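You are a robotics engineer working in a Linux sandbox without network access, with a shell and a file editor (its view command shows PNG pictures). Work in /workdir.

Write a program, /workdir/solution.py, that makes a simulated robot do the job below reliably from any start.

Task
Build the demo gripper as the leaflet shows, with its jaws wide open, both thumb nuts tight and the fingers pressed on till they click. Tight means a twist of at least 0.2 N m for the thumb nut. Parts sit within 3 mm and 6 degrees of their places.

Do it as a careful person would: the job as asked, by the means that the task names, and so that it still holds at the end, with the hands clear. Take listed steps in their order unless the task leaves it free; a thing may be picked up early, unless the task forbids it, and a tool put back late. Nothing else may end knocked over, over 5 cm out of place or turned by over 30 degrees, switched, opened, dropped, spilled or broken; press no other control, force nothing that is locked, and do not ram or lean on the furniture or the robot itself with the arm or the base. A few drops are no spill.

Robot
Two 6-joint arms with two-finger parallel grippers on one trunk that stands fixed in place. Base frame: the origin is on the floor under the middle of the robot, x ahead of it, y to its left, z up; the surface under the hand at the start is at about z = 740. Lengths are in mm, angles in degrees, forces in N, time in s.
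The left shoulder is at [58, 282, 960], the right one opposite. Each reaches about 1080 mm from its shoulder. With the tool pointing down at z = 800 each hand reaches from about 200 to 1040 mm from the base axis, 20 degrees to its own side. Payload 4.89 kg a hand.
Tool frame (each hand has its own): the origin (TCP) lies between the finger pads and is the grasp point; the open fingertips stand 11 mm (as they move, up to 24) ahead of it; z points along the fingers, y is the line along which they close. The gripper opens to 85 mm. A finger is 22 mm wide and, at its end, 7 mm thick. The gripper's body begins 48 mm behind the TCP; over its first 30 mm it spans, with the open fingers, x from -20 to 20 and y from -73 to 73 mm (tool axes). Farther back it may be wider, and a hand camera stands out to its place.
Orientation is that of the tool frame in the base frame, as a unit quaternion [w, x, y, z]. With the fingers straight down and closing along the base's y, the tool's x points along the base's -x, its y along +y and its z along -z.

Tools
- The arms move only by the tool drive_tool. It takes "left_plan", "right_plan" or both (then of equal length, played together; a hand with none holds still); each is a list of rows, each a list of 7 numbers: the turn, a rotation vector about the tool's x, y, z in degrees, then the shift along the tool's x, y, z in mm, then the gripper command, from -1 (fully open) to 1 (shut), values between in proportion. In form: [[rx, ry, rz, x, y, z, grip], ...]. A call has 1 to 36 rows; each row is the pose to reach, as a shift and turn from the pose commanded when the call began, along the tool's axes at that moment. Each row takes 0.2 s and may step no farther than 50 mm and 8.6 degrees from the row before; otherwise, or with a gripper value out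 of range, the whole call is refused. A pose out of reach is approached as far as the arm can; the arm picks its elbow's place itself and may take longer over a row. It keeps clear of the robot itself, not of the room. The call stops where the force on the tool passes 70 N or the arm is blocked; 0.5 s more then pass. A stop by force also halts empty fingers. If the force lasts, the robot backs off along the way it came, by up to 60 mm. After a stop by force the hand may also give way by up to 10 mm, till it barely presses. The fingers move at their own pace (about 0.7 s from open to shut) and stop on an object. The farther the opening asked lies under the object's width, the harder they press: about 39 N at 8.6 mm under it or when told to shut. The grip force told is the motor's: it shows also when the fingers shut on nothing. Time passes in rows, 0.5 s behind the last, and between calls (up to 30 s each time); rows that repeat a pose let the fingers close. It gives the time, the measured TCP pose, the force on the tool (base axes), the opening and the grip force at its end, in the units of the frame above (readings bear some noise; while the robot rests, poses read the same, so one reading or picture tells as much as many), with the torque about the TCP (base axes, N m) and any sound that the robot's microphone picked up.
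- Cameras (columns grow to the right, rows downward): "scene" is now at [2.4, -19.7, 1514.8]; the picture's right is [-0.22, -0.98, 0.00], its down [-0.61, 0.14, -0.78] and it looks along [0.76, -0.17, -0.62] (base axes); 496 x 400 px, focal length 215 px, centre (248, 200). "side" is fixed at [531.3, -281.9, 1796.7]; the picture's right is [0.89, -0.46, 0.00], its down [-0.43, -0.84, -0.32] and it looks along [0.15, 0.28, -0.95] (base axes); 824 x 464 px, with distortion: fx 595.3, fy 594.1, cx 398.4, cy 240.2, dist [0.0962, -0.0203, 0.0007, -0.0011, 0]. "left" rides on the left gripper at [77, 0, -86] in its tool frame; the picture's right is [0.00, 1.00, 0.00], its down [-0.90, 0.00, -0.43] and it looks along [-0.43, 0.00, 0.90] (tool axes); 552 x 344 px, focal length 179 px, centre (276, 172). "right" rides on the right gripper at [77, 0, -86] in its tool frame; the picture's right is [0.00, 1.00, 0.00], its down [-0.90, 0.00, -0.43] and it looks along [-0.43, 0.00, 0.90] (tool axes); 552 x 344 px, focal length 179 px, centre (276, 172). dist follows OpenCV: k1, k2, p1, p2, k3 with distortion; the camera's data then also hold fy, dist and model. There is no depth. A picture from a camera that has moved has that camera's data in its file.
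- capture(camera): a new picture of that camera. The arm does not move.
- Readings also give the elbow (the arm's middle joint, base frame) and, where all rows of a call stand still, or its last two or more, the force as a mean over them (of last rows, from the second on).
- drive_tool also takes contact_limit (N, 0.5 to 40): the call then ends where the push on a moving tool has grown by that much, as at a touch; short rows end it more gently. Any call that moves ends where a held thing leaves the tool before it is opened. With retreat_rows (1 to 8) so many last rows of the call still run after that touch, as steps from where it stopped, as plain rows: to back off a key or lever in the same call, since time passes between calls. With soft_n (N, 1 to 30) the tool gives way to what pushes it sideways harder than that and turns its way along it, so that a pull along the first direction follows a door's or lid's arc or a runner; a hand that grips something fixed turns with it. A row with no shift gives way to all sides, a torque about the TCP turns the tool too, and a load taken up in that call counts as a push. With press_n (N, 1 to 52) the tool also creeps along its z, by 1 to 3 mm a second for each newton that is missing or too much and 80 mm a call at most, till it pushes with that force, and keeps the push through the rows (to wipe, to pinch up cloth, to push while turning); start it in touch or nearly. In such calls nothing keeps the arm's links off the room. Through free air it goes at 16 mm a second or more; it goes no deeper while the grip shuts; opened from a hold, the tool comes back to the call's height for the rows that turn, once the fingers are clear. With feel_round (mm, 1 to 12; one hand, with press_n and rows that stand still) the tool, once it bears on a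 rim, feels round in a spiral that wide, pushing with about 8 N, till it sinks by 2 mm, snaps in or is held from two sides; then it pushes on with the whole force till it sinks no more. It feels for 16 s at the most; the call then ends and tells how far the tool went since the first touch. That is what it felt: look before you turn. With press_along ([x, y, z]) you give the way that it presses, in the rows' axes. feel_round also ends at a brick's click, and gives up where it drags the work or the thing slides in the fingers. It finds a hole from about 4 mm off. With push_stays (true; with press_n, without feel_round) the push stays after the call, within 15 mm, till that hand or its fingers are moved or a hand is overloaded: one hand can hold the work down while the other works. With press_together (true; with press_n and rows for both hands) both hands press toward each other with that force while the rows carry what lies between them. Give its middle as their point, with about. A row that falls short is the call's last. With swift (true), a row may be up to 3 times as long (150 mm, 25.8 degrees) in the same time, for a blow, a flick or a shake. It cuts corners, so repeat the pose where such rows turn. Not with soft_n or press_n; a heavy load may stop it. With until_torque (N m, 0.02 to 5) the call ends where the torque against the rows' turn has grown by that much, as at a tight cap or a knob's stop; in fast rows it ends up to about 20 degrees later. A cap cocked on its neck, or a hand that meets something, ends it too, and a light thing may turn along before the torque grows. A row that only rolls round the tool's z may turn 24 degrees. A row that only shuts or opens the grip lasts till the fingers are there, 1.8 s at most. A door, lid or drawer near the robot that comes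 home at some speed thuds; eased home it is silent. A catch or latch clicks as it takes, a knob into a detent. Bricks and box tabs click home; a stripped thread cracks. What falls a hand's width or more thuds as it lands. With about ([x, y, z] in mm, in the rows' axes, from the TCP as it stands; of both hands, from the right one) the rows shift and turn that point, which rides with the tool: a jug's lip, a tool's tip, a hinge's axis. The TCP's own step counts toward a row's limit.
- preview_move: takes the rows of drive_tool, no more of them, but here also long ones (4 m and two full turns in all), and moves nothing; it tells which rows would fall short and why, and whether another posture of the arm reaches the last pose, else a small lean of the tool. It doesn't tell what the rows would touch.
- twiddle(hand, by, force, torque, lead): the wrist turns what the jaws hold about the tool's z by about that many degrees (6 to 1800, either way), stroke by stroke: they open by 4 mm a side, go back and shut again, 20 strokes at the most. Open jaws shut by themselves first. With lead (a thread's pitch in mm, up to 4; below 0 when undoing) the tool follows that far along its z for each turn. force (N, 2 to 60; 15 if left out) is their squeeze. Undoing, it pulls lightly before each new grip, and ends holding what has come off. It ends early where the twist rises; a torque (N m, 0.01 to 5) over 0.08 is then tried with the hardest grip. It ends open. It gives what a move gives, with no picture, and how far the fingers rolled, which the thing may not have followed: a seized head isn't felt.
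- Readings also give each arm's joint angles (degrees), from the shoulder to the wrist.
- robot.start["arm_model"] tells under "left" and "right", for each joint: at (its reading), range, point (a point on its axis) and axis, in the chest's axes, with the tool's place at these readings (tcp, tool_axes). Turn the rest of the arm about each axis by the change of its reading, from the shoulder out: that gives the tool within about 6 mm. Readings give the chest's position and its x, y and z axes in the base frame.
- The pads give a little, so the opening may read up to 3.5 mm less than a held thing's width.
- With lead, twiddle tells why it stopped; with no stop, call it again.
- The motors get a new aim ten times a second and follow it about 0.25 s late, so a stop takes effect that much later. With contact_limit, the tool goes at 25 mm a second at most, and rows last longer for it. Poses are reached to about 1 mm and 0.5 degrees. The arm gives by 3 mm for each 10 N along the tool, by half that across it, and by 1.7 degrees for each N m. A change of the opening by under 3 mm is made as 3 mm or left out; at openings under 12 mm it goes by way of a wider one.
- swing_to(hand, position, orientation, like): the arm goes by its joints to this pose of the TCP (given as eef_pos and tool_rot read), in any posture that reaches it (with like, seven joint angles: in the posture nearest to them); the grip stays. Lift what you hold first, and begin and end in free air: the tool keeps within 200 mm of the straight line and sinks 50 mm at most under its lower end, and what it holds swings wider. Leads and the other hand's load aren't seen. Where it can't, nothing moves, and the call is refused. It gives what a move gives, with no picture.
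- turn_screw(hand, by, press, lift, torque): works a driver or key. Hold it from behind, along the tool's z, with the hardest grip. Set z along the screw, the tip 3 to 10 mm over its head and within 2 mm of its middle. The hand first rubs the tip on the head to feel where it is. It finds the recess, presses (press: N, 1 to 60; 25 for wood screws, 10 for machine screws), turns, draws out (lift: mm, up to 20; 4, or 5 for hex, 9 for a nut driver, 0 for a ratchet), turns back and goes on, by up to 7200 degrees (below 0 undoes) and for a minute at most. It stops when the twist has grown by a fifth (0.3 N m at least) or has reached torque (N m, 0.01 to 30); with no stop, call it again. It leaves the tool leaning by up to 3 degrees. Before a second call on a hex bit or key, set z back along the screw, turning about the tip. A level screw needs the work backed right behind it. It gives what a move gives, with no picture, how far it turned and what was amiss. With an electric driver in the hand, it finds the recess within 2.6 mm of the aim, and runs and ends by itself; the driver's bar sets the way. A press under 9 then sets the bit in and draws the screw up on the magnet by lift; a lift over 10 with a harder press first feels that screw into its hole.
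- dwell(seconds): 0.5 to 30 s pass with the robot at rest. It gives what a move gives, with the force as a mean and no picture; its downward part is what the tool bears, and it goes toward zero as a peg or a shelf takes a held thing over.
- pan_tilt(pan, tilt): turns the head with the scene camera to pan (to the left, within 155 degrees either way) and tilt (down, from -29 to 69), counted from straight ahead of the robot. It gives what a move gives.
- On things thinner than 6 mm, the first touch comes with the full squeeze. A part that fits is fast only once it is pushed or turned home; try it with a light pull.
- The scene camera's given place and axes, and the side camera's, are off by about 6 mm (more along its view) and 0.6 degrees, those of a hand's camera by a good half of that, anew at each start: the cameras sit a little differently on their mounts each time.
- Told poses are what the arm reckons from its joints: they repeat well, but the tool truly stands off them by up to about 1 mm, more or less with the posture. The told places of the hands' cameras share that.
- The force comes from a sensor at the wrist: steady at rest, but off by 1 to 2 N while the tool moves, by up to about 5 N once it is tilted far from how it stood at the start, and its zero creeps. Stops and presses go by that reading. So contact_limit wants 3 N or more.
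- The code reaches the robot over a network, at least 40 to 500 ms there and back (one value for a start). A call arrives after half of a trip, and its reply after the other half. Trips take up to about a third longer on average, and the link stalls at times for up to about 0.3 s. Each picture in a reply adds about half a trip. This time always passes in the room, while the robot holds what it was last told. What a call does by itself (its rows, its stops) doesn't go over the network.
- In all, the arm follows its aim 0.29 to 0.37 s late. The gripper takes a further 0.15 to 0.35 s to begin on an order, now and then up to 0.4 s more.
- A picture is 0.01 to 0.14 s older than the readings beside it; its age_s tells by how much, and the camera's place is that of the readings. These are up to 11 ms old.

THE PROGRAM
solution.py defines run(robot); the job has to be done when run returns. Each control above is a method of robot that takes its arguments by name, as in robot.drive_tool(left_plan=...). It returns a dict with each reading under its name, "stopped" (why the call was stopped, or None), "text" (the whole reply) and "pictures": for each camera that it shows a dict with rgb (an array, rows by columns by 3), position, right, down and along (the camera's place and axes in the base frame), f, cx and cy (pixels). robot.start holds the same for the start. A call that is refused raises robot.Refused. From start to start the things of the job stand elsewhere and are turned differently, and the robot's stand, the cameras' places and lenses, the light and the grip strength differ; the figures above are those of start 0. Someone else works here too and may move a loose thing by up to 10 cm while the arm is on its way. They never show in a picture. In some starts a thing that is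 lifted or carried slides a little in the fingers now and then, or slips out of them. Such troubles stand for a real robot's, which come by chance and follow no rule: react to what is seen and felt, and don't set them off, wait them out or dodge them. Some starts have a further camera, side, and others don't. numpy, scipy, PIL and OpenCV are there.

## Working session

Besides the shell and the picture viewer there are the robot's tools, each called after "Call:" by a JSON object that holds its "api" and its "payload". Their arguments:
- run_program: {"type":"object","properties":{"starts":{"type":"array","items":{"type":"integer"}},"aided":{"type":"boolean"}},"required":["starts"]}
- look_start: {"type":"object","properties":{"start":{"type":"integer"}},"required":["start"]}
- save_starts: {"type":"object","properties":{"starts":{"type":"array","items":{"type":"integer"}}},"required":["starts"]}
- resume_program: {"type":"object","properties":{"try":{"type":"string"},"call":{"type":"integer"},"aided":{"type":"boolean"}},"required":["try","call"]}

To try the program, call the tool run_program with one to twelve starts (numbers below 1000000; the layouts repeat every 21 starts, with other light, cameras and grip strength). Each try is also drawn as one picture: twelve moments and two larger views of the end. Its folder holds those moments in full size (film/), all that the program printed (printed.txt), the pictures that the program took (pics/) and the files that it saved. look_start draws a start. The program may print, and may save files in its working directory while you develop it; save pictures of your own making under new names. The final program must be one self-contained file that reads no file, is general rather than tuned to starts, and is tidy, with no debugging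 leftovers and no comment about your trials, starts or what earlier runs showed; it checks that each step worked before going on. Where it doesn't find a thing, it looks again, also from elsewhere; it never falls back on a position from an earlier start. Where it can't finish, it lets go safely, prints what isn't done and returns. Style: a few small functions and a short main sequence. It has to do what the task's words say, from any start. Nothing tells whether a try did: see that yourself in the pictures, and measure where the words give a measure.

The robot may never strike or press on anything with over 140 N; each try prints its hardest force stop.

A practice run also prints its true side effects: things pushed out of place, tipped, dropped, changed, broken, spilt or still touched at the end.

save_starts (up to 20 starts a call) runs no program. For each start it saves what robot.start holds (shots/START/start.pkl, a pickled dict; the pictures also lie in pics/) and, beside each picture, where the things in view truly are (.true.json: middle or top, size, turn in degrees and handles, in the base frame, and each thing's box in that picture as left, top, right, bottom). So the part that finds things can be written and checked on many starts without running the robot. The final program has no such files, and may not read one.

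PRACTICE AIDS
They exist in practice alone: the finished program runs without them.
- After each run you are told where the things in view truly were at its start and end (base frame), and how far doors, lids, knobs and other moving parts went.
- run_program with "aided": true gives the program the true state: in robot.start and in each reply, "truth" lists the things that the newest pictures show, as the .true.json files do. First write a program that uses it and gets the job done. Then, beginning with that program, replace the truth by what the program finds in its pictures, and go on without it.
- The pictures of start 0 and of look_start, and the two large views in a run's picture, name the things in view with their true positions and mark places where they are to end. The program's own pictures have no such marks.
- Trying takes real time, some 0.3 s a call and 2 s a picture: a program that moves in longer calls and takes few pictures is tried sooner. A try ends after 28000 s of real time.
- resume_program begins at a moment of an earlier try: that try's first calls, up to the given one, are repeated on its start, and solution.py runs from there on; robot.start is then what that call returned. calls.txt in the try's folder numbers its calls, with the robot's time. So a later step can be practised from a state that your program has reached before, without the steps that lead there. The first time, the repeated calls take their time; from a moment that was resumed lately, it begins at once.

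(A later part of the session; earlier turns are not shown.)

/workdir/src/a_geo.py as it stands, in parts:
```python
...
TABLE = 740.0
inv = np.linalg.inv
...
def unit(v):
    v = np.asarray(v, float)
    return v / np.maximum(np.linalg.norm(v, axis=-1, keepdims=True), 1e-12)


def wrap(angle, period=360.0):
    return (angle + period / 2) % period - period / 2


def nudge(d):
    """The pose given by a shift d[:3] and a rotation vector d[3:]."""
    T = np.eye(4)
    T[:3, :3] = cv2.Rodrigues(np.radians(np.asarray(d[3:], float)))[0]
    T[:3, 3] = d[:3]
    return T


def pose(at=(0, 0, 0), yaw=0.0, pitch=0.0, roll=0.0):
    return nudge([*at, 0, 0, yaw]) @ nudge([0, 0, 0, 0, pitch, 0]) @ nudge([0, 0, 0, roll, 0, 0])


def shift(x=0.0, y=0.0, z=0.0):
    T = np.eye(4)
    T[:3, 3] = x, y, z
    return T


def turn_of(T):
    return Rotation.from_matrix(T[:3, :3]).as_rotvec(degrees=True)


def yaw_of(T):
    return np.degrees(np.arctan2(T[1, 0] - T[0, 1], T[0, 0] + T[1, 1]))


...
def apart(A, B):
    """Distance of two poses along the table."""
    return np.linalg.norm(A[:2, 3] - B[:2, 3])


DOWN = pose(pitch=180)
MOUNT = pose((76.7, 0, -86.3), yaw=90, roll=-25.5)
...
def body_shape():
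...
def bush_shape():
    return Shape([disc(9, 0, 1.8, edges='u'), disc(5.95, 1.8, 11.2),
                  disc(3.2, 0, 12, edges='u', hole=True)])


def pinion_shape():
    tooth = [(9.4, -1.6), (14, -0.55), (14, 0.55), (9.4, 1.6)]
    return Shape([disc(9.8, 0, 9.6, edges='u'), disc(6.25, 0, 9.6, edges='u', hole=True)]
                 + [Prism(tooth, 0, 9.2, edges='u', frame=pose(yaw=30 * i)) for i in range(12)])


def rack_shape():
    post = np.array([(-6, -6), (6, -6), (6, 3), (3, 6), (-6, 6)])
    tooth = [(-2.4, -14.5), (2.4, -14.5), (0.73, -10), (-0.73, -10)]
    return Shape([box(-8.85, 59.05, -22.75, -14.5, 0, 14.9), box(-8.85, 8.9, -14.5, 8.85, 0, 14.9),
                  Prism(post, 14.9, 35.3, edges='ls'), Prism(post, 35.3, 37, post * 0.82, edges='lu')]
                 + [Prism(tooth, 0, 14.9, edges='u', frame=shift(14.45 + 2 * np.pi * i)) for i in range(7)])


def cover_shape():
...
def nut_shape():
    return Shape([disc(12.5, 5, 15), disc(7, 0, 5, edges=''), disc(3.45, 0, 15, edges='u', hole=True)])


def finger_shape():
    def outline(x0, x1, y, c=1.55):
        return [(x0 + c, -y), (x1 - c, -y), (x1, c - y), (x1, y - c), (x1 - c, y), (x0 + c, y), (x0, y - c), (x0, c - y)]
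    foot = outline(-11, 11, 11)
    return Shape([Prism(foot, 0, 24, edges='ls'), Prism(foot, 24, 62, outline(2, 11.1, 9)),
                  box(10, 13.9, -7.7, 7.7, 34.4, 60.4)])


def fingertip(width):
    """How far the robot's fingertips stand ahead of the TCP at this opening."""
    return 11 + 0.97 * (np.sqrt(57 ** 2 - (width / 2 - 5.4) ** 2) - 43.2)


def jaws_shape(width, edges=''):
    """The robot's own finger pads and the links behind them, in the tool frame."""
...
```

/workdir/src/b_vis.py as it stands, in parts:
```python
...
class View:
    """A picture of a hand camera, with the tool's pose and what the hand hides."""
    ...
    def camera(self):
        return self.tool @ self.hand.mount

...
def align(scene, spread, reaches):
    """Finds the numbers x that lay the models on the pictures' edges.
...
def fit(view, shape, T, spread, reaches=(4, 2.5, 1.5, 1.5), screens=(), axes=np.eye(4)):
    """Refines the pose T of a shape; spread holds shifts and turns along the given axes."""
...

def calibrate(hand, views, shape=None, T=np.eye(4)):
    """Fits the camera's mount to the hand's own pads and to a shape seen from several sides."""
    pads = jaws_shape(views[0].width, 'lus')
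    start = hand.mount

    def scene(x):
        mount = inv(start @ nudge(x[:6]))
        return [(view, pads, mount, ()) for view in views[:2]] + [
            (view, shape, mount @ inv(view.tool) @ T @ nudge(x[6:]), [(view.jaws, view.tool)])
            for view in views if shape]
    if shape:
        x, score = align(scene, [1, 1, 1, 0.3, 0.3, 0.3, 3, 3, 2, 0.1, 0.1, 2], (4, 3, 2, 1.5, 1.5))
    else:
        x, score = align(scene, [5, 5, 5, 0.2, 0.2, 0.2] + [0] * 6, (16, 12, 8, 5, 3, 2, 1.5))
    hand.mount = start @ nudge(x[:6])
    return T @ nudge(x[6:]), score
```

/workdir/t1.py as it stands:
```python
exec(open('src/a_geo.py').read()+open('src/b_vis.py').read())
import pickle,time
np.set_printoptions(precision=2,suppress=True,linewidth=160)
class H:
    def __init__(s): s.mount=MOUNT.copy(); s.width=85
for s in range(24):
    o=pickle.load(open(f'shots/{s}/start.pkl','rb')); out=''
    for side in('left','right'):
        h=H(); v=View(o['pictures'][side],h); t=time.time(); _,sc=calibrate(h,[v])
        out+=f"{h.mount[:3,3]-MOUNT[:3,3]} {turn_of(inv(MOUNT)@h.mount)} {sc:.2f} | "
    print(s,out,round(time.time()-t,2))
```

```bash
cd /workdir; python3 - <<'E'
s=open('src/b_vis.py').read()
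i=s.index('def calibrate(')
s=s[:i]+'''def mount_from_pads(view):
    """The camera's true mount, from where it sees the hand's own pads, and the fit's score."""
    pads = jaws_shape(view.width, 'lus')
    tries = []
    for x in -5, 0, 5:
        for y in -4, 0, 4:
            first = shift(x, y) @ MOUNT
            d, score = align(lambda d: [(view, pads, inv(first @ nudge(d)), ())],
                             [5, 5, 5, 0.2, 0.2, 0.2], (12, 8, 5, 3, 2, 1.5))
            tries.append((first @ nudge(d), score))
    return max(tries, key=lambda t: t[1])


def mount_from_views(views, shape, T):
    """Refines a camera's mount and the pose of a shape that it saw from several sides."""
    pads, first = jaws_shape(views[0].width, 'lus'), views[0].hand.mount

    def scene(x):
        C = inv(first @ nudge(x[:6]))
        return [item for view in views for item in (
            (view, pads, C, ()), (view, shape, C @ inv(view.tool) @ T @ nudge(x[6:]), [(view.jaws, view.tool)]))]
    x, score = align(scene, [1, 1, 1, 0.3, 0.3, 0.3, 3, 3, 2, 0.1, 0.1, 2], (4, 3, 2, 1.5, 1.5))
    return first @ nudge(x[:6]), T @ nudge(x[6:]), score
'''
open('src/b_vis.py','w').write(s)
s=open('t1.py').read().replace('_,sc=calibrate(h,[v])','h.mount,sc=mount_from_pads(v)')
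open('t1.py','w').write(s)
E
python3 t1.py | awk '{print}' | sed -n '2p;3p;5p;9p;11p;15p;19p;24p'
cat > src/d_hand.py <<'E'


# ---------------------------------------------------------------- the hands

class Hand:
    """One arm with its gripper and camera. Goals are tool poses in the base frame."""

    def __init__(self, robot, side):
        self.robot, self.side, self.sign = robot, side, 1 if side == 'left' else -1
        self.root = np.array([60, 420 * self.sign, 960])
        self.mount, self.offset, self.grip = MOUNT, np.zeros(3), -1.0
        self.read(robot.start)

    def read(self, reply):
        w, x, y, z = reply[self.side + '_tool_rot']
        self.told = np.array(reply[self.side + '_eef_pos'], float)
        self.tool = shift(*self.told + self.offset)
        self.tool[:3, :3] = Rotation.from_quat([x, y, z, w]).as_matrix()
        self.width = reply[self.side + '_grip_width']
        self.force = np.array(reply[self.side + '_contact_force'], float)
        self.reply = reply
        return reply

    def look(self):
        view = View(self.robot.capture(camera=self.side)['pictures'][self.side], self)
        self.offset = 0.7 * self.offset + 0.3 * (view.tool[:3, 3] - self.told)
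        self.tool = view.tool
        return view

    def wrist(self, T):
        """The arm's heading and its first wrist joint's place for a tool pose (or a stack of them)."""
        axis = T[..., :3, 2]
        w = T[..., :3, 3] - 242 * axis - self.root
        heading = np.arctan2(w[..., 1], w[..., 0]) + self.sign * np.arcsin(134 / np.hypot(w[..., 0], w[..., 1]))
        across = np.stack([-np.sin(heading), np.cos(heading), 0 * heading], -1)
        return np.degrees(heading), self.root + w - 100 * unit(np.cross(axis, across)) + 134 * self.sign * across

    def slack(self, T):
        """How much more the arm could stretch at a tool pose; below zero it is out of reach."""
        return 817 - np.linalg.norm(self.wrist(T)[1] - self.root, axis=-1)

    def twist(self, T):
        """The tool's turn about the vertical from the arm's heading, which the last joint limits."""
        return wrap(yaw_of(T @ DOWN) - self.wrist(T)[0])

    def between(self, A, B, step):
        """Poses from A to B that wind the wrist the way it can go, slower at both ends."""
        yaws = [self.wrist(T)[0] + self.twist(T) for T in (A, B)]
        lean = turn_of(inv(pose(yaw=-yaws[0]) @ A) @ pose(yaw=-yaws[1]) @ B)
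        way = B[:3, 3] - A[:3, 3]
        size = max(np.linalg.norm(way) / step, (abs(yaws[1] - yaws[0]) + np.linalg.norm(lean)) / 8)
        pace = np.ones(max(1, int(np.ceil(size))))
        if size > 1.5 and step > 5:
            pace = np.r_[0.4, pace, 0.5, 0.15]
        poses = []
        for t in np.cumsum(pace) / pace.sum():
            T = pose(yaw=t * (yaws[1] - yaws[0])) @ A @ nudge([0, 0, 0, *t * lean])
            T[:3, 3] = A[:3, 3] + t * way
            poses.append(T)
        return poses

    def drive(self, poses, start=None, **options):
        back = inv(self.tool if start is None else start)
        rows = [[*map(float, turn_of(back @ T)), *map(float, (back @ T)[:3, 3]), float(self.grip)] for T in poses]
        return self.read(self.robot.drive_tool(**{self.side + '_plan': rows}, **options))

    def move(self, *goals, step=40, **options):
        """Goes through the goals in straight lines. Returns why it was stopped, or None."""
        poses = [T for A, B in zip((self.tool, *goals), goals) for T in self.between(A, B, step)]
        start = self.tool
        while poses:
            wide = [np.linalg.norm(turn_of(inv(start) @ T)) > 160 for T in poses[:36]] + [True]
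            chunk, poses = poses[:wide.index(True)], poses[wide.index(True):]
            if self.drive(chunk, start, **options)['stopped']:
                return self.reply['stopped']
            start = chunk[-1]
        return None

    def open(self, width):
        self.grip = float(np.clip(1 - width / 42.5, -1, 1))
        self.drive([self.tool])

    def shut(self):
        self.grip = 1.0
        self.drive([self.tool] * 2)
E
cat > src/z_dev.py <<'E'


import pickle as _pk, time as _time
np.set_printoptions(precision=2, suppress=True, linewidth=200)
_views = []
def P(T): return f"[{T[0,3]:.1f} {T[1,3]:.1f} {T[2,3]:.1f}] r{turn_of(T).round(1)}"
_look0 = Hand.look
def _look(self, tag=''):
    pic = self.robot.capture(camera=self.side)['pictures'][self.side]
    class R:
        def capture(s, camera): return {'pictures': {camera: pic}}
    r, self.robot = self.robot, R()
    v = _look0(self); self.robot = r
    v.n = len(_views)
    _views.append(dict(pic=pic, side=self.side, width=self.width, mount=self.mount, tag=tag, time=self.reply['time']))
    return v
Hand.look = _look
def extra(o):
    keep = [l for l in o['text'].split('\n') if not any(k in l for k in ('_eef_pos','_tool_rot','_contact_force','_torque:','_grip_width','_grasp_force','_joint angles','_elbow','chest ','head pan','time:','joints allow'))]
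    return ' | '.join(keep)
_read0 = Hand.read
def _read(self, o):
    _read0(self, o)
    e = extra(o)
    if e or o['stopped']: print(f"   t={o['time']} {self.side} stopped={o['stopped']} F={self.force} w={self.width} :: {e}")
    return o
Hand.read = _read
_run0 = run
def run(robot):
    try:
        _run0(robot)
    finally:
        _pk.dump(_views, open('views.pkl', 'wb'))
E
cat > x1.py <<'E'

SH = dict(body=body_shape(), bush=bush_shape(), pinion=pinion_shape(), rack=rack_shape(), cover=cover_shape(), nut=nut_shape(), finger=finger_shape())
NAMES = {'gripper body':'body','flanged bush':'bush','pinion gear':'pinion','jaw rack':'rack','gripper cover':'cover','thumb nut':'nut','gripper finger':'finger'}
GR = dict(bush=(3,12,90),pinion=(2,27.3,30),rack=(19,12,90),cover=(7,19.6,90),nut=(7,25,90),finger=(10,22,180))
def truth(robot):
    out={}
    for t in robot.start['truth']:
        if t['name'] in NAMES:
            k=NAMES[t['name']]; T=pose((*t['centre'][:2],TABLE),t['yaw'])
            out.setdefault(k,[]).append(T@shift(*{'rack':(-25,7),'finger':(-1.5,0)}.get(k,(0,0))))
    return out
def up(T,dz): return shift(z=dz)@T
def at_z(T,z): return up(T,z-T[2,3])
def travel(h,T,z=900):
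    s=h.move(at_z(h.tool,max(z,h.tool[2,3])),at_z(T,max(z,T[2,3])),T)
    if s: print('travel',s)
def pick(h,k,T,turn):
    tips,w,_=GR[k]; G=shift(z=tips)@pose(yaw=turn)@DOWN@shift(z=-fingertip(w))
    h.grip=1-(w+20)/42.5
    travel(h,up(T@G,45)); v=h.look(k+' pre')
    T2,sc=fit(v,SH[k],T,[3,3,0.5,0,0,3 if k not in('bush','nut') else 0])
    print(k,'seen',P(inv(T)@T2),round(sc,2)); T=T2
    h.move(T@G,step=20); print('  grasp err',P(inv(T@G)@h.tool))
    h.shut(); print('  width',h.width,h.reply[h.side+'_grasp_force'],h.force)
    h.move(up(h.tool,30),step=20); v=h.look(k+' held')
    H0=inv(G); Hh,sc=fit(v,SH[k],v.tool@H0,[1.5,0.3,0.5,0.5,2,2 if k not in('bush','nut') else 0],axes=v.tool)
    Hh=inv(v.tool)@Hh; print('  held',P(G@Hh),round(sc,2),h.width)
    return Hh
def hover(h,k,Hh,B,seat,gap,screens):
    travel(h,up(B@seat@inv(Hh),gap)); v=h.look(k+' hover')
    H2,sc=fit(v,SH[k],v.tool@Hh,[1.5,0.3,0.5,0.5,2,2 if k not in('bush','nut') else 0],axes=v.tool)
    B2,sb=fit(v,SH['body'],B,[2,2,0.7,0.1,0.1,1],screens=[(SH[k],H2)]+[(SH[n],B@S) for n,S in screens])
    H2=inv(v.tool)@H2
    print('  hover held',P(inv(Hh)@H2),round(sc,2),'body',P(inv(B)@B2),round(sb,2))
    return H2,B2
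def insert(h,k,Hh,B,seat,gap):
    goal=B@seat@inv(Hh)
    h.move(up(goal,gap)); print('  above',P(inv(goal)@h.tool),h.force)
    s=h.move(up(goal,-2),step=1.5,contact_limit=6)
    print('  insert',s,P(inv(goal)@h.tool),h.force)
    return goal
def release(h,k,B,seat,screens):
    h.open(GR[k][1]+10); h.move(up(h.tool,25),step=15); v=h.look(k+' placed')
    B2,sb=fit(v,SH['body'],B,[2,2,0.7,0.1,0.1,1],screens=[(SH[k],B@seat)]+[(SH[n],B@S) for n,S in screens])
    T,sc=fit(v,SH[k],B2@seat,[1,1,1,0.5,0.5,3 if k not in('bush','nut') else 0],screens=[(SH['body'],B2)]+[(SH[n],B@S) for n,S in screens])
    print('  placed',P(inv(B2)@T),round(sc,2),'body',P(inv(B)@B2),round(sb,2))
    screens.append((k,inv(B2)@T))
def best_turn(h,T,goal,turns):
    return min(turns,key=lambda a:max(abs(h.twist(X@pose(yaw=a)@DOWN)) for X in (T,goal)))
def run(robot):
    W=truth(robot); hands=[Hand(robot,s) for s in('left','right')]
    B0=W['body'][0]; BB={}
    for h in hands:
        h.mount,sc=mount_from_pads(h.look('pads')); print(h.side,P(inv(MOUNT)@h.mount),sc)
        h.park=pose((560,430*h.sign,1000))@DOWN; h.move(h.park)
    for h in hands:
        vs=[]
        for a in (-90,0,90):
            travel(h,pose((*B0[:2,3],880),a+h.wrist(B0@DOWN)[0])@DOWN@shift(-25)); vs.append(h.look('cal'))
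        h.mount,BB[h.side],sc=mount_from_views(vs,SH['body'],B0); print(h.side,P(inv(MOUNT)@h.mount),P(BB[h.side]),sc)
        travel(h,h.park)
    done=[]
    steps=[('bush',0,shift(z=47),13),('pinion',0,shift(z=49),11),('rack',0,pose((-49,0,45)),15),('rack',1,pose((49,0,45),180),15),('cover',0,shift(z=60),23),
           ('nut',0,shift(0,37.1,65),15),('nut',1,shift(0,-37.1,65),15),('finger',0,pose((-49,0,65.5)),18),('finger',1,pose((49,0,65.5),180),18)]
    for k,i,seat,gap in steps:
        T=W[k][i]; h=max(hands,key=lambda h:h.slack(up(T@DOWN,100))); B=BB[h.side]
        for o in hands:
            if o is not h and apart(o.tool,o.park)>20: travel(o,o.park)
        if k in('bush','nut'):
            T=pose(T[:3,3],h.wrist(T@DOWN)[0]); turn=0
            seat=seat@pose(yaw=min((0,180) if k=='nut' else (90,270),key=lambda a:abs(h.twist(B@pose(yaw=a)@DOWN))))
            if k=='nut': seat=seat@pose(yaw=90 if h.twist(B@seat@DOWN)<0 else -90)
        elif k=='pinion':
            turn=min(range(15,360,30),key=lambda a:abs(h.twist(T@pose(yaw=a)@DOWN)))
            a=min((75,105,255,285),key=lambda a:abs(h.twist(B@pose(yaw=a)@DOWN))); seat=seat@pose(yaw=a-turn)
        else: turn=best_turn(h,T,B@seat,dict(rack=(0,90,180,270),cover=(0,90,180,270),finger=(0,180))[k])
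        print('==',k,h.side,turn,h.reply['time'])
        Hh=pick(h,k,T,turn)
        Hh,B=hover(h,k,Hh,B,seat,gap+5,done)
        goal=insert(h,k,Hh,B,seat,gap+2)
        if k=='nut':
            for _ in range(4):
                o=h.read(robot.twiddle(hand=h.side,by=1800,force=15,torque=0.3,lead=1.0)); print('  tw',P(inv(goal)@h.tool),{a:b for a,b in o.items() if 'left' not in a and 'right' not in a and a not in('text','pictures')})
                if h.tool[2,3]-goal[2,3]<1: break
        if k=='finger':
            o=h.drive([h.tool]*10,press_n=30); print('  press',P(inv(goal)@h.tool),h.force,{a:b for a,b in o.items() if 'left' not in a and 'right' not in a and a not in('text','pictures')})
        release(h,k,B,seat,done)
    for h in hands: travel(h,h.park,930)
E
cat > mk.sh <<'E'
#!/bin/bash
cd /workdir; cat src/a_geo.py src/b_vis.py src/d_hand.py $1 src/z_dev.py > solution.py; python3 -c "import runpy; runpy.run_path('solution.py')"
E
chmod +x mk.sh; ./mk.sh x1.py
```

```text
1 [ 7.36  1.45 -3.09] [0.03 0.05 0.  ] 0.82 | [-0.88 -3.16  2.05] [ 0.02 -0.08 -0.1 ] 0.77 |  0.26
2 [ 0.31 -1.81  1.19] [-0.01 -0.07 -0.11] 0.74 | [-3.68  1.21  2.56] [ 0.01 -0.11 -0.18] 0.38 |  0.28
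4 [1.72 5.44 1.25] [0.02 0.13 0.04] 0.82 | [-1.43  0.32 -0.66] [-0.03  0.03  0.1 ] 0.70 |  0.27
8 [ 4.   -6.62 -0.72] [ 0.03 -0.11 -0.11] 0.80 | [ 3.7  -1.31  2.33] [ 0.01 -0.04 -0.04] 0.76 |  0.27
10 [-4.    1.75  4.35] [ 0.01  0.06 -0.28] 0.51 | [ 4.95 -2.21 -4.3 ] [-0.02 -0.1  -0.18] 0.65 |  0.27
14 [ 5.78 -4.04 -6.07] [ 0.04  0.02 -0.06] 0.77 | [-2.29  0.49  2.35] [0.04 0.01 0.04] 0.39 |  0.27
18 [-0.79 -1.25  0.67] [ 0.05 -0.03  0.02] 0.81 | [-1.34 -5.06  1.61] [ 0.06 -0.08  0.  ] 0.76 |  0.29
23 [-4.11  4.01  7.11] [0.09 0.07 0.14] 0.67 | [1.46 1.45 2.08] [0.04 0.04 0.05] 0.77 |  0.29
```

Call:
{"api": "run_program", "payload": {"starts": [11], "aided": true}}

```text
start 11: the program ran to its end; ended at 730 s after 149 calls; force stops 0; side effects: none; picture: runs/008_start11/film.png
truly, at the start (base frame, mm): gripper body middle [725.0, 32.0, 779.0], turned 151.0 degrees; flanged bush middle [732.0, 351.0, 746.0], turned 49.0 degrees; pinion gear middle [801.0, 221.0, 745.0], turned -41.0 degrees; jaw rack middle [649.0, 278.0, 759.0], turned -79.0 degrees; jaw rack middle [650.0, 162.0, 759.0], turned -13.0 degrees; gripper cover middle [843.0, 363.0, 750.0], turned -60.0 degrees; thumb nut middle [782.0, 160.0, 747.0], turned 150.0 degrees; gripper finger middle [597.0, 97.0, 771.0], turned 137.0 degrees; thumb nut middle [691.0, -197.0, 747.0], turned 99.0 degrees; gripper finger middle [911.0, 108.0, 771.0], turned -98.0 degrees
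truly, at the end (base frame, mm): gripper body middle [725.0, 33.0, 779.0], turned 151.0 degrees; flanged bush middle [724.0, 32.0, 792.0], turned 104.0 degrees; pinion gear middle [725.0, 33.0, 793.0], turned 3.0 degrees; jaw rack middle [749.0, 27.0, 802.0], turned 151.0 degrees; jaw rack middle [701.0, 38.0, 802.0], turned -29.0 degrees; gripper cover middle [724.0, 33.0, 809.0], turned 151.0 degrees; thumb nut middle [707.0, 0.0, 812.0], turned -165.0 degrees; gripper finger middle [766.0, 10.0, 836.0], turned 151.0 degrees; thumb nut middle [742.0, 65.0, 812.0], turned 125.0 degrees; gripper finger middle [684.0, 55.0, 836.0], turned -29.0 degrees
y as much as was asked; the commanded pose now lies on the row's line, as far along as the tool got
  insert stopped in row 15 (left hand): the force on the tool changed by as much as was asked; the commanded pose now lies on the row's line, as far along as the tool got [-0.5 0.1 -0.9] r[-0.1 -0.2 -0.1] [0.4 0.1 1. ]
   t=720.1 left stopped=None F=[-4.1  4.2 28.1] w=22.0 :: left_mean force: [-3.91, 3.6, 23.87] | right_mean force: [0.35, 0.4, -0.26] | heard: snap
  press [-1.0 0.1 2.4] r[-0.3 -0.6 -0.1] [-4.1  4.2 28.1] {'stopped': None, 'time': 720.1, 'chest position': [-0.8, 0.0, 960.1], 'chest axes': [[1.0, 0.0, 0.0007], [0.0, 1.0, 0.0], [-0.0007, 0.0, 1.0]], 'head pan, tilt': [11.4, 41.9], 'heard': 'snap', 'truth': [{'name': 'gripper body', 'centre': [725.0, 33.0, 779.0], 'size': [150.0, 100.0, 79.0], 'yaw': 151.0, 'tilt': 0, 'foot_top_z': [740.0, 819.0]}, {'name': 'flanged bush', 'centre': [724.0, 32.0, 792.0], 'size': [18.0, 18.0, 12.0], 'yaw': 104.0, 'tilt': 0, 'foot_top_z': [786.0, 798.0]}, {'name': 'pinion gear', 'centre': [724.0, 33.0, 793.0], 'size': [28.0, 28.0, 10.0], 'yaw': 2.0, 'tilt': 0, 'foot_top_z': [788.0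, 798.0]}, {'name': 'jaw rack', 'centre': [749.0, 27.0, 802.0], 'size': [68.0, 32.0, 37.0], 'yaw': 151.0, 'tilt': 0, 'foot_top_z': [784.0, 821.0]}, {'name': 'jaw rack', 'centre': [701.0, 38.0, 802.0], 'size': [68.0, 32.0, 37.0], 'yaw': -29.0, 'tilt': 0, 'foot_top_z': [784.0, 821.0]}, {'name': 'gripper cover', 'centre': [724.0, 33.0, 809.0], 'size': [128.0, 90.0, 20.0], 'yaw': 151.0, 'tilt': 0, 'foot_top_z': [799.0, 819.0]}, {'name': 'thumb nut', 'centre': [707.0, 0.0, 812.0], 'size': [25.0, 25.0, 15.0], 'yaw': -165.0, 'tilt': 0, 'foot_top_z': [804.0, 819.0]}, {'name': 'gripper finger', 'centre': [766.0, 10.0, 836.0], 'size': [25.0, 22.0, 62.0], 'yaw': 151.0, 'tilt': 0, 'foot_top_z': [805.0, 867.0]}, {'name': 'thumb nut', 'centre': [742.0, 65.0, 812.0], 'size': [25.0, 25.0, 15.0], 'yaw': 125.0, 'tilt': 0, 'foot_top_z': [804.0, 819.0]}, {'name': 'gripper finger', 'centre': [684.0, 55.0, 836.0], 'size': [25.0, 22.0, 62.0], 'yaw': -29.0, 'tilt': 0, 'foot_top_z': [805.0, 867.0]}, {'name': 'leaflet', 'centre': [1071.0, -57.0, 873.0], 'size': [420.0, 193.0, 265.0], 'yaw': -91.0, 'tilt': 0, 'foot_top_z': [740.0, 1005.0]}]}
   t=722.1 left stopped=None F=[-0.2  0.9 -0.4] w=32.5 :: left_mean force: [0.14, 0.58, -0.06] | right_mean force: [0.72, 0.54, -0.21]
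  placed [47.9 -0.5 65.9] r[  0.    0.1 179.8] 0.55 body [0.0 -0.2 0.2] r[0.  0.  0.1] 0.63
```

```bash
cd /workdir; sed -e "s/, 'truth'.*//; s/'chest position.*'head pan, tilt': \[[^]]*\]//; s/left_mean force: \[[^]]*\] | right_mean force: \[[^]]*\]//; s/the force on the tool changed by as much as was asked; the commanded pose now lies on the row's line, as far along as the tool got/FORCE/g" runs/008_start11/printed.txt | grep -v ':: $' | cut -c1-420
```

```text
left [-0.2 2.0 -4.6] r[0. 0. 0.] 0.7086513225345648
right [-0.2 -0.3 -8.7] r[-0.   0.  -0.1] 0.6203291999104688
left [-0.2 1.1 -4.3] r[-0.5  0.   0.1] [725.6 32.4 741.0] r[ -0.1   0.1 151.1] 0.6529922885413314
right [0.4 -0.7 -8.9] r[-0.2 -0.1 -0. ] [724.9 31.6 739.1] r[ -0.    0.1 151.2] 0.6168343810673065
== bush left 0 23.1
bush seen [0.8 1.3 0.0] r[0. 0. 0.] 0.66
  grasp err [0.2 0.3 0.6] r[0.  0.  0.2]
  width 11.6 29.4 [-0.2  1.1  1. ]
  held [0.3 0.2 -0.0] r[-0.1 -0.2 -0. ] 0.52 11.6
  hover held [0.4 -0.1 -0.1] r[-0.  -0.2 -0. ] 0.5 body [0.0 0.3 0.3] r[-0.1  0.  -0. ] 0.6
  above [-0.1 0.3 -15.2] r[-0.1 -0.3 -0.1] [-0.2  1.2 -0.2]
   t=59.9 left stopped=stopped in row 9 (left hand): FORCE F=[0.2 1.3 0.2] w=11.6 :: stopped in row 9 (left hand): FORCE
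  insert stopped in row 9 (left hand): FORCE [-1.0 0.1 -8.7] r[ 0.1 -0.2 -0.1] [0.2 1.3 0.2]
  placed [-0.2 -0.5 46.9] r[  0.1   0.  -90. ] 0.52 body [0.0 -0.1 -0.3] r[-0.1 -0.   0.2] 0.6
== pinion left 45 63.0
pinion seen [1.0 2.0 0.1] r[0.  0.  0.6] 0.75
  grasp err [0.4 0.2 0.6] r[0.  0.  0.1]
  width 27.3 28.5 [0.1 1.1 0.3]
  held [0.2 0.3 0.1] r[ 0.  -0.1 -1.2] 0.52 27.3
  hover held [0.1 0.5 0.2] r[ 0.3 -0.5  0.9] 0.55 body [0.3 0.2 0.0] r[-0.1  0.1  0. ] 0.6
  above [0.4 0.0 -12.7] r[0.  0.1 0.2] [-0.2  0.8  0.1]
   t=81.1 left stopped=stopped in row 8 (left hand): FORCE F=[0.3 1.9 0.4] w=27.3 :: stopped in row 8 (left hand): FORCE
  insert stopped in row 8 (left hand): FORCE [-0.9 0.1 -6.8] r[0.1 0.  0.2] [0.3 1.9 0.4]
  placed [0.2 -0.2 49.2] r[  -0.1   -0.  -148.8] 0.73 body [-0.0 -0.2 -0.1] r[-0.1  0.  -0. ] 0.64
== rack left 90 84.1
rack seen [0.4 1.1 0.4] r[ 0.   0.  -0.2] 0.77
  grasp err [0.4 0.6 0.7] r[-0.1 -0.   0. ]
  width 11.9 28.8 [-0.7  0.8 -0.1]
  held [0.1 0.2 0.4] r[-0.5 -0.1  0. ] 0.63 11.9
  hover held [0.1 -0.2 0.4] r[ 0.5 -0.1 -0.2] 0.59 body [0.2 -0.2 -0.1] r[ 0.  -0.1 -0.1] 0.65
  above [-0.2 -0.2 -17.1] r[-0.  -0.1  0.2] [-0.1  1.2 -1.6]
  insert None [-0.6 0.2 1.5] r[ 0.2  0.1 -0.1] [-3.2 -0.4  0.8]
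  placed [-49.2 -0.3 44.7] r[0.1 0.  0.3] 0.73 body [-0.3 0.1 0.1] r[ 0.1 -0.1 -0.1] 0.67
== rack left 0 108.1
rack seen [1.5 0.6 0.4] r[0.  0.  0.1] 0.62
  grasp err [-0.1 -0.7 -0.3] r[0.1 0.1 0.2]
  width 11.9 28.9 [0.1 0.2 0.3]
  held [-0.2 -0.0 -0.1] r[-0.1  0.   1.1] 0.69 11.9
  hover held [-0.1 0.0 -0.1] r[-0.   0.3  0.4] 0.63 body [0.2 0.1 -0.1] r[ 0.  -0.  -0.2] 0.65
  above [-0.3 -0.3 -17.1] r[-0.2  0.  -0.3] [ 0.   0.7 -1.8]
  insert None [-0.5 0.4 0.7] r[-0.2 -0.2 -0.1] [3.3 0.6 0.7]
  placed [49.2 -0.3 45.2] r[ -0.1   0.2 179.7] 0.66 body [0.1 0.1 0.1] r[ 0.  0. -0.] 0.66
== cover left 90 130.5
cover seen [-0.1 1.3 0.6] r[ 0.   0.  -0.4] 0.76
  grasp err [-0.6 -0.4 0.1] r[-0.  -0.4 -0. ]
  width 22.0 29.5 [-0.5  0.4 -0.1]
  held [-0.0 -0.8 0.3] r[-0.3 -0.1 -0.2] 0.78 22.0
  hover held [0.1 -0.0 0.0] r[-0.1  0.1  0. ] 0.72 body [0.1 -0.2 0.0] r[ 0.1 -0.  -0.1] 0.64
  above [-0.2 -0.5 -24.5] r[0.  0.1 0.2] [-0.1  1.4 -1. ]
  insert None [0.2 0.1 0.3] r[0.1 0.2 0.2] [0.2 1.  0.5]
  placed [-0.5 -0.4 59.4] r[-0.3  0.   0.3] 0.74 body [0.1 0.5 0.3] r[ 0.  -0.  -0.2] 0.62
== nut left 0 156.0
nut seen [1.8 0.7 0.1] r[ 0.  0. -0.] 0.75
  grasp err [-0.0 -0.5 -0.1] r[-0.3  0.1 -0.1]
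  width 24.9 29.1 [ 0.6  0.8 -0.2]
  held [0.1 -0.0 -0.1] r[ 0.   1.2 -0. ] 0.64 24.9
  hover held [0.2 0.0 0.0] r[-0.1 -1.6 -0. ] 0.69 body [0.4 -1.4 -0.5] r[-0.1  0.  -0. ] 0.66
  above [0.5 0.2 -16.9] r[ 0.2 -0.2 -0.1] [-0.4  0.6 -0.3]
   t=176.4 left stopped=stopped in row 13 (left hand): FORCE F=[0.1 0.7 0.1] w=24.4 :: stopped in row 13 (left hand): FORCE
  insert stopped in row 13 (left hand): FORCE [0.5 -0.4 -4.8] r[-0.2  0.1 -0.1] [0.1 0.7 0.1]
   t=243.6 left stopped=None F=[-0.6 -0.5 -0.7] w=37.1 ::  | fingers rolled: 1140.0 | strokes: 7
  tw [1.4 -0.5 -2.2] r[  -0.5   -0.9 -120.1] {'stopped': None, 'time': 243.6, , 'fingers rolled': 1140.0, 'strokes': 7
   t=307.1 left stopped=None F=[-0.1  1.1 -0.3] w=37.7 ::  | fingers rolled: 900.0 | strokes: 6
  tw [1.6 0.0 -1.7] r[   0.3   -1.6 -120.7] {'stopped': None, 'time': 307.1, , 'fingers rolled': 900.0, 'strokes': 6
   t=334.4 left stopped=the twist at the wrist rose to the torque asked for F=[ 0.   0.7 -0.4] w=37.7 ::  | fingers rolled: 158.0 | strokes: 3 | stopped: the twist at the wrist rose to the torque asked for
  tw [1.2 -0.5 -1.2] r[   0.8   -1.6 -147.5] {'stopped': 'the twist at the wrist rose to the torque asked for', 'time': 334.4, , 'fingers rolled': 158.0, 'strokes': 3
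   t=398.8 left stopped=None F=[-0.1  0.7 -0.4] w=37.7 ::  | fingers rolled: 438.0 | strokes: 7
  tw [1.3 -0.4 -1.1] r[ -2.3   0.8 123.9] {'stopped': None, 'time': 398.8, , 'fingers rolled': 438.0, 'strokes': 7
  placed [0.1 36.5 65.2] r[ -0.    0.1 -90. ] 0.64 body [0.0 1.5 0.2] r[-0.   0.1 -0.1] 0.79
== nut right 0 41.3
nut seen [0.3 -0.3 -0.2] r[ 0.  0. -0.] 0.69
  grasp err [0.0 0.3 -0.1] r[-0.2 -0.   0.2]
  width 25.2 28.6 [0.4 0.2 0.2]
  held [-0.2 0.1 -0.5] r[-0.   1.2 -0. ] 0.58 25.2
  hover held [-0.1 0.0 -0.4] r[-0.   0.2 -0. ] 0.6 body [0.3 0.2 -0.0] r[-0.   0.  -0.2] 0.69
  above [-0.4 -0.3 -17.6] r[-0.2  0.2  0.1] [ 0.5 -0.1  0.1]
   t=424.8 right stopped=stopped in row 11 (right hand): FORCE F=[0.  0.2 0.6] w=25.2 :: stopped in row 11 (right hand): FORCE
  insert stopped in row 11 (right hand): FORCE [-0.1 -0.3 -5.0] r[-0.2  0.2 -0.4] [0.  0.2 0.6]
   t=491.1 right stopped=None F=[ 0.3  0.1 -0.1] w=38.0 ::  | fingers rolled: 1090.0 | strokes: 7
  tw [-0.4 0.4 -3.2] r[  -0.     1.4 -170.9] {'stopped': None, 'time': 491.1, , 'fingers rolled': 1090.0, 'strokes': 7
   t=555.8 right stopped=None F=[ 0.5 -0.3  0.1] w=37.7 ::  | fingers rolled: 900.0 | strokes: 6
  tw [-1.0 0.6 -1.6] r[  -0.1    2.1 -171.3] {'stopped': None, 'time': 555.8, , 'fingers rolled': 900.0, 'strokes': 6
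   t=601.8 right stopped=the twist at the wrist rose to the torque asked for F=[ 1.2  1.9 -0.3] w=36.5 ::  | fingers rolled: 226.0 | strokes: 5 | stopped: the twist at the wrist rose to the torque asked for
  tw [-1.1 0.5 -1.6] r[ 1.  -0.9 73. ] {'stopped': 'the twist at the wrist rose to the torque asked for', 'time': 601.8, , 'fingers rolled': 226.0, 'strokes': 5
   t=663.6 right stopped=None F=[0.6 0.3 0.1] w=57.7 ::  | fingers rolled: 471.0 | strokes: 8
  tw [-0.2 0.7 -1.7] r[   0.4    2.3 -165.3] {'stopped': None, 'time': 663.6, , 'fingers rolled': 471.0, 'strokes': 8
  placed [0.1 -37.5 64.4] r[ -0.1  -0.  -90. ] 0.63 body [0.1 -0.2 -0.3] r[ 0.  -0.   0.3] 0.54
== finger left 180 406.5
finger seen [-0.8 -1.1 -0.2] r[0.  0.  0.8] 0.58
  grasp err [-0.0 -0.4 0.0] r[-0.1  0.1 -0.1]
  width 22.0 29.0 [-0.1  0.1 -0.2]
  held [0.2 -0.1 0.7] r[ 0.2 -0.2  0. ] 0.6 22.0
  hover held [0.3 0.1 0.5] r[ 0.1  0.6 -0.1] 0.67 body [0.2 -0.3 0.1] r[0.  0.  0.1] 0.85
  above [0.2 0.1 -19.3] r[-0.1 -0.2  0.2] [-0.1  1.2 -0.6]
  insert None [-0.4 -0.1 -0.3] r[ 0.1  0.  -0.2] [-1.3  1.4  3.1]
   t=693.6 left stopped=None F=[-4.   4.8 28.6] w=22.0 ::  | heard: snap
  press [-0.8 0.1 3.0] r[-0.1 -0.4 -0.2] [-4.   4.8 28.6] {'stopped': None, 'time': 693.6, , 'heard': 'snap'
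  placed [-49.4 -0.1 64.8] r[-0.   0.2 -0.5] 0.56 body [0.1 -0.0 0.0] r[-0. -0.  0.] 0.87
== finger left 0 697.6
finger seen [0.3 1.2 0.2] r[ 0.  0. -1.] 0.55
  grasp err [-0.3 -0.0 -0.4] r[ 0.   0.2 -0.3]
  width 22.0 28.5 [0.5 0.5 0.3]
  held [-0.8 0.0 0.3] r[-0.   0.5  0.5] 0.54 22.0
  hover held [-0.4 0.1 0.2] r[ 0.1  0.1 -0.7] 0.49 body [0.7 -0.3 0.0] r[ 0.  0. -0.] 0.73
  above [-0.6 -0.3 -19.9] r[-0.1 -0.2 -0.1] [-0.1  1.1  0. ]
   t=717.3 left stopped=stopped in row 15 (left hand): FORCE F=[0.4 0.1 1. ] w=22.0 :: stopped in row 15 (left hand): FORCE
  insert stopped in row 15 (left hand): FORCE [-0.5 0.1 -0.9] r[-0.1 -0.2 -0.1] [0.4 0.1 1. ]
   t=720.1 left stopped=None F=[-4.1  4.2 28.1] w=22.0 ::  | heard: snap
  press [-1.0 0.1 2.4] r[-0.3 -0.6 -0.1] [-4.1  4.2 28.1] {'stopped': None, 'time': 720.1, , 'heard': 'snap'
  placed [47.9 -0.5 65.9] r[  0.    0.1 179.8] 0.55 body [0.0 -0.2 0.2] r[0.  0.  0.1] 0.63
```

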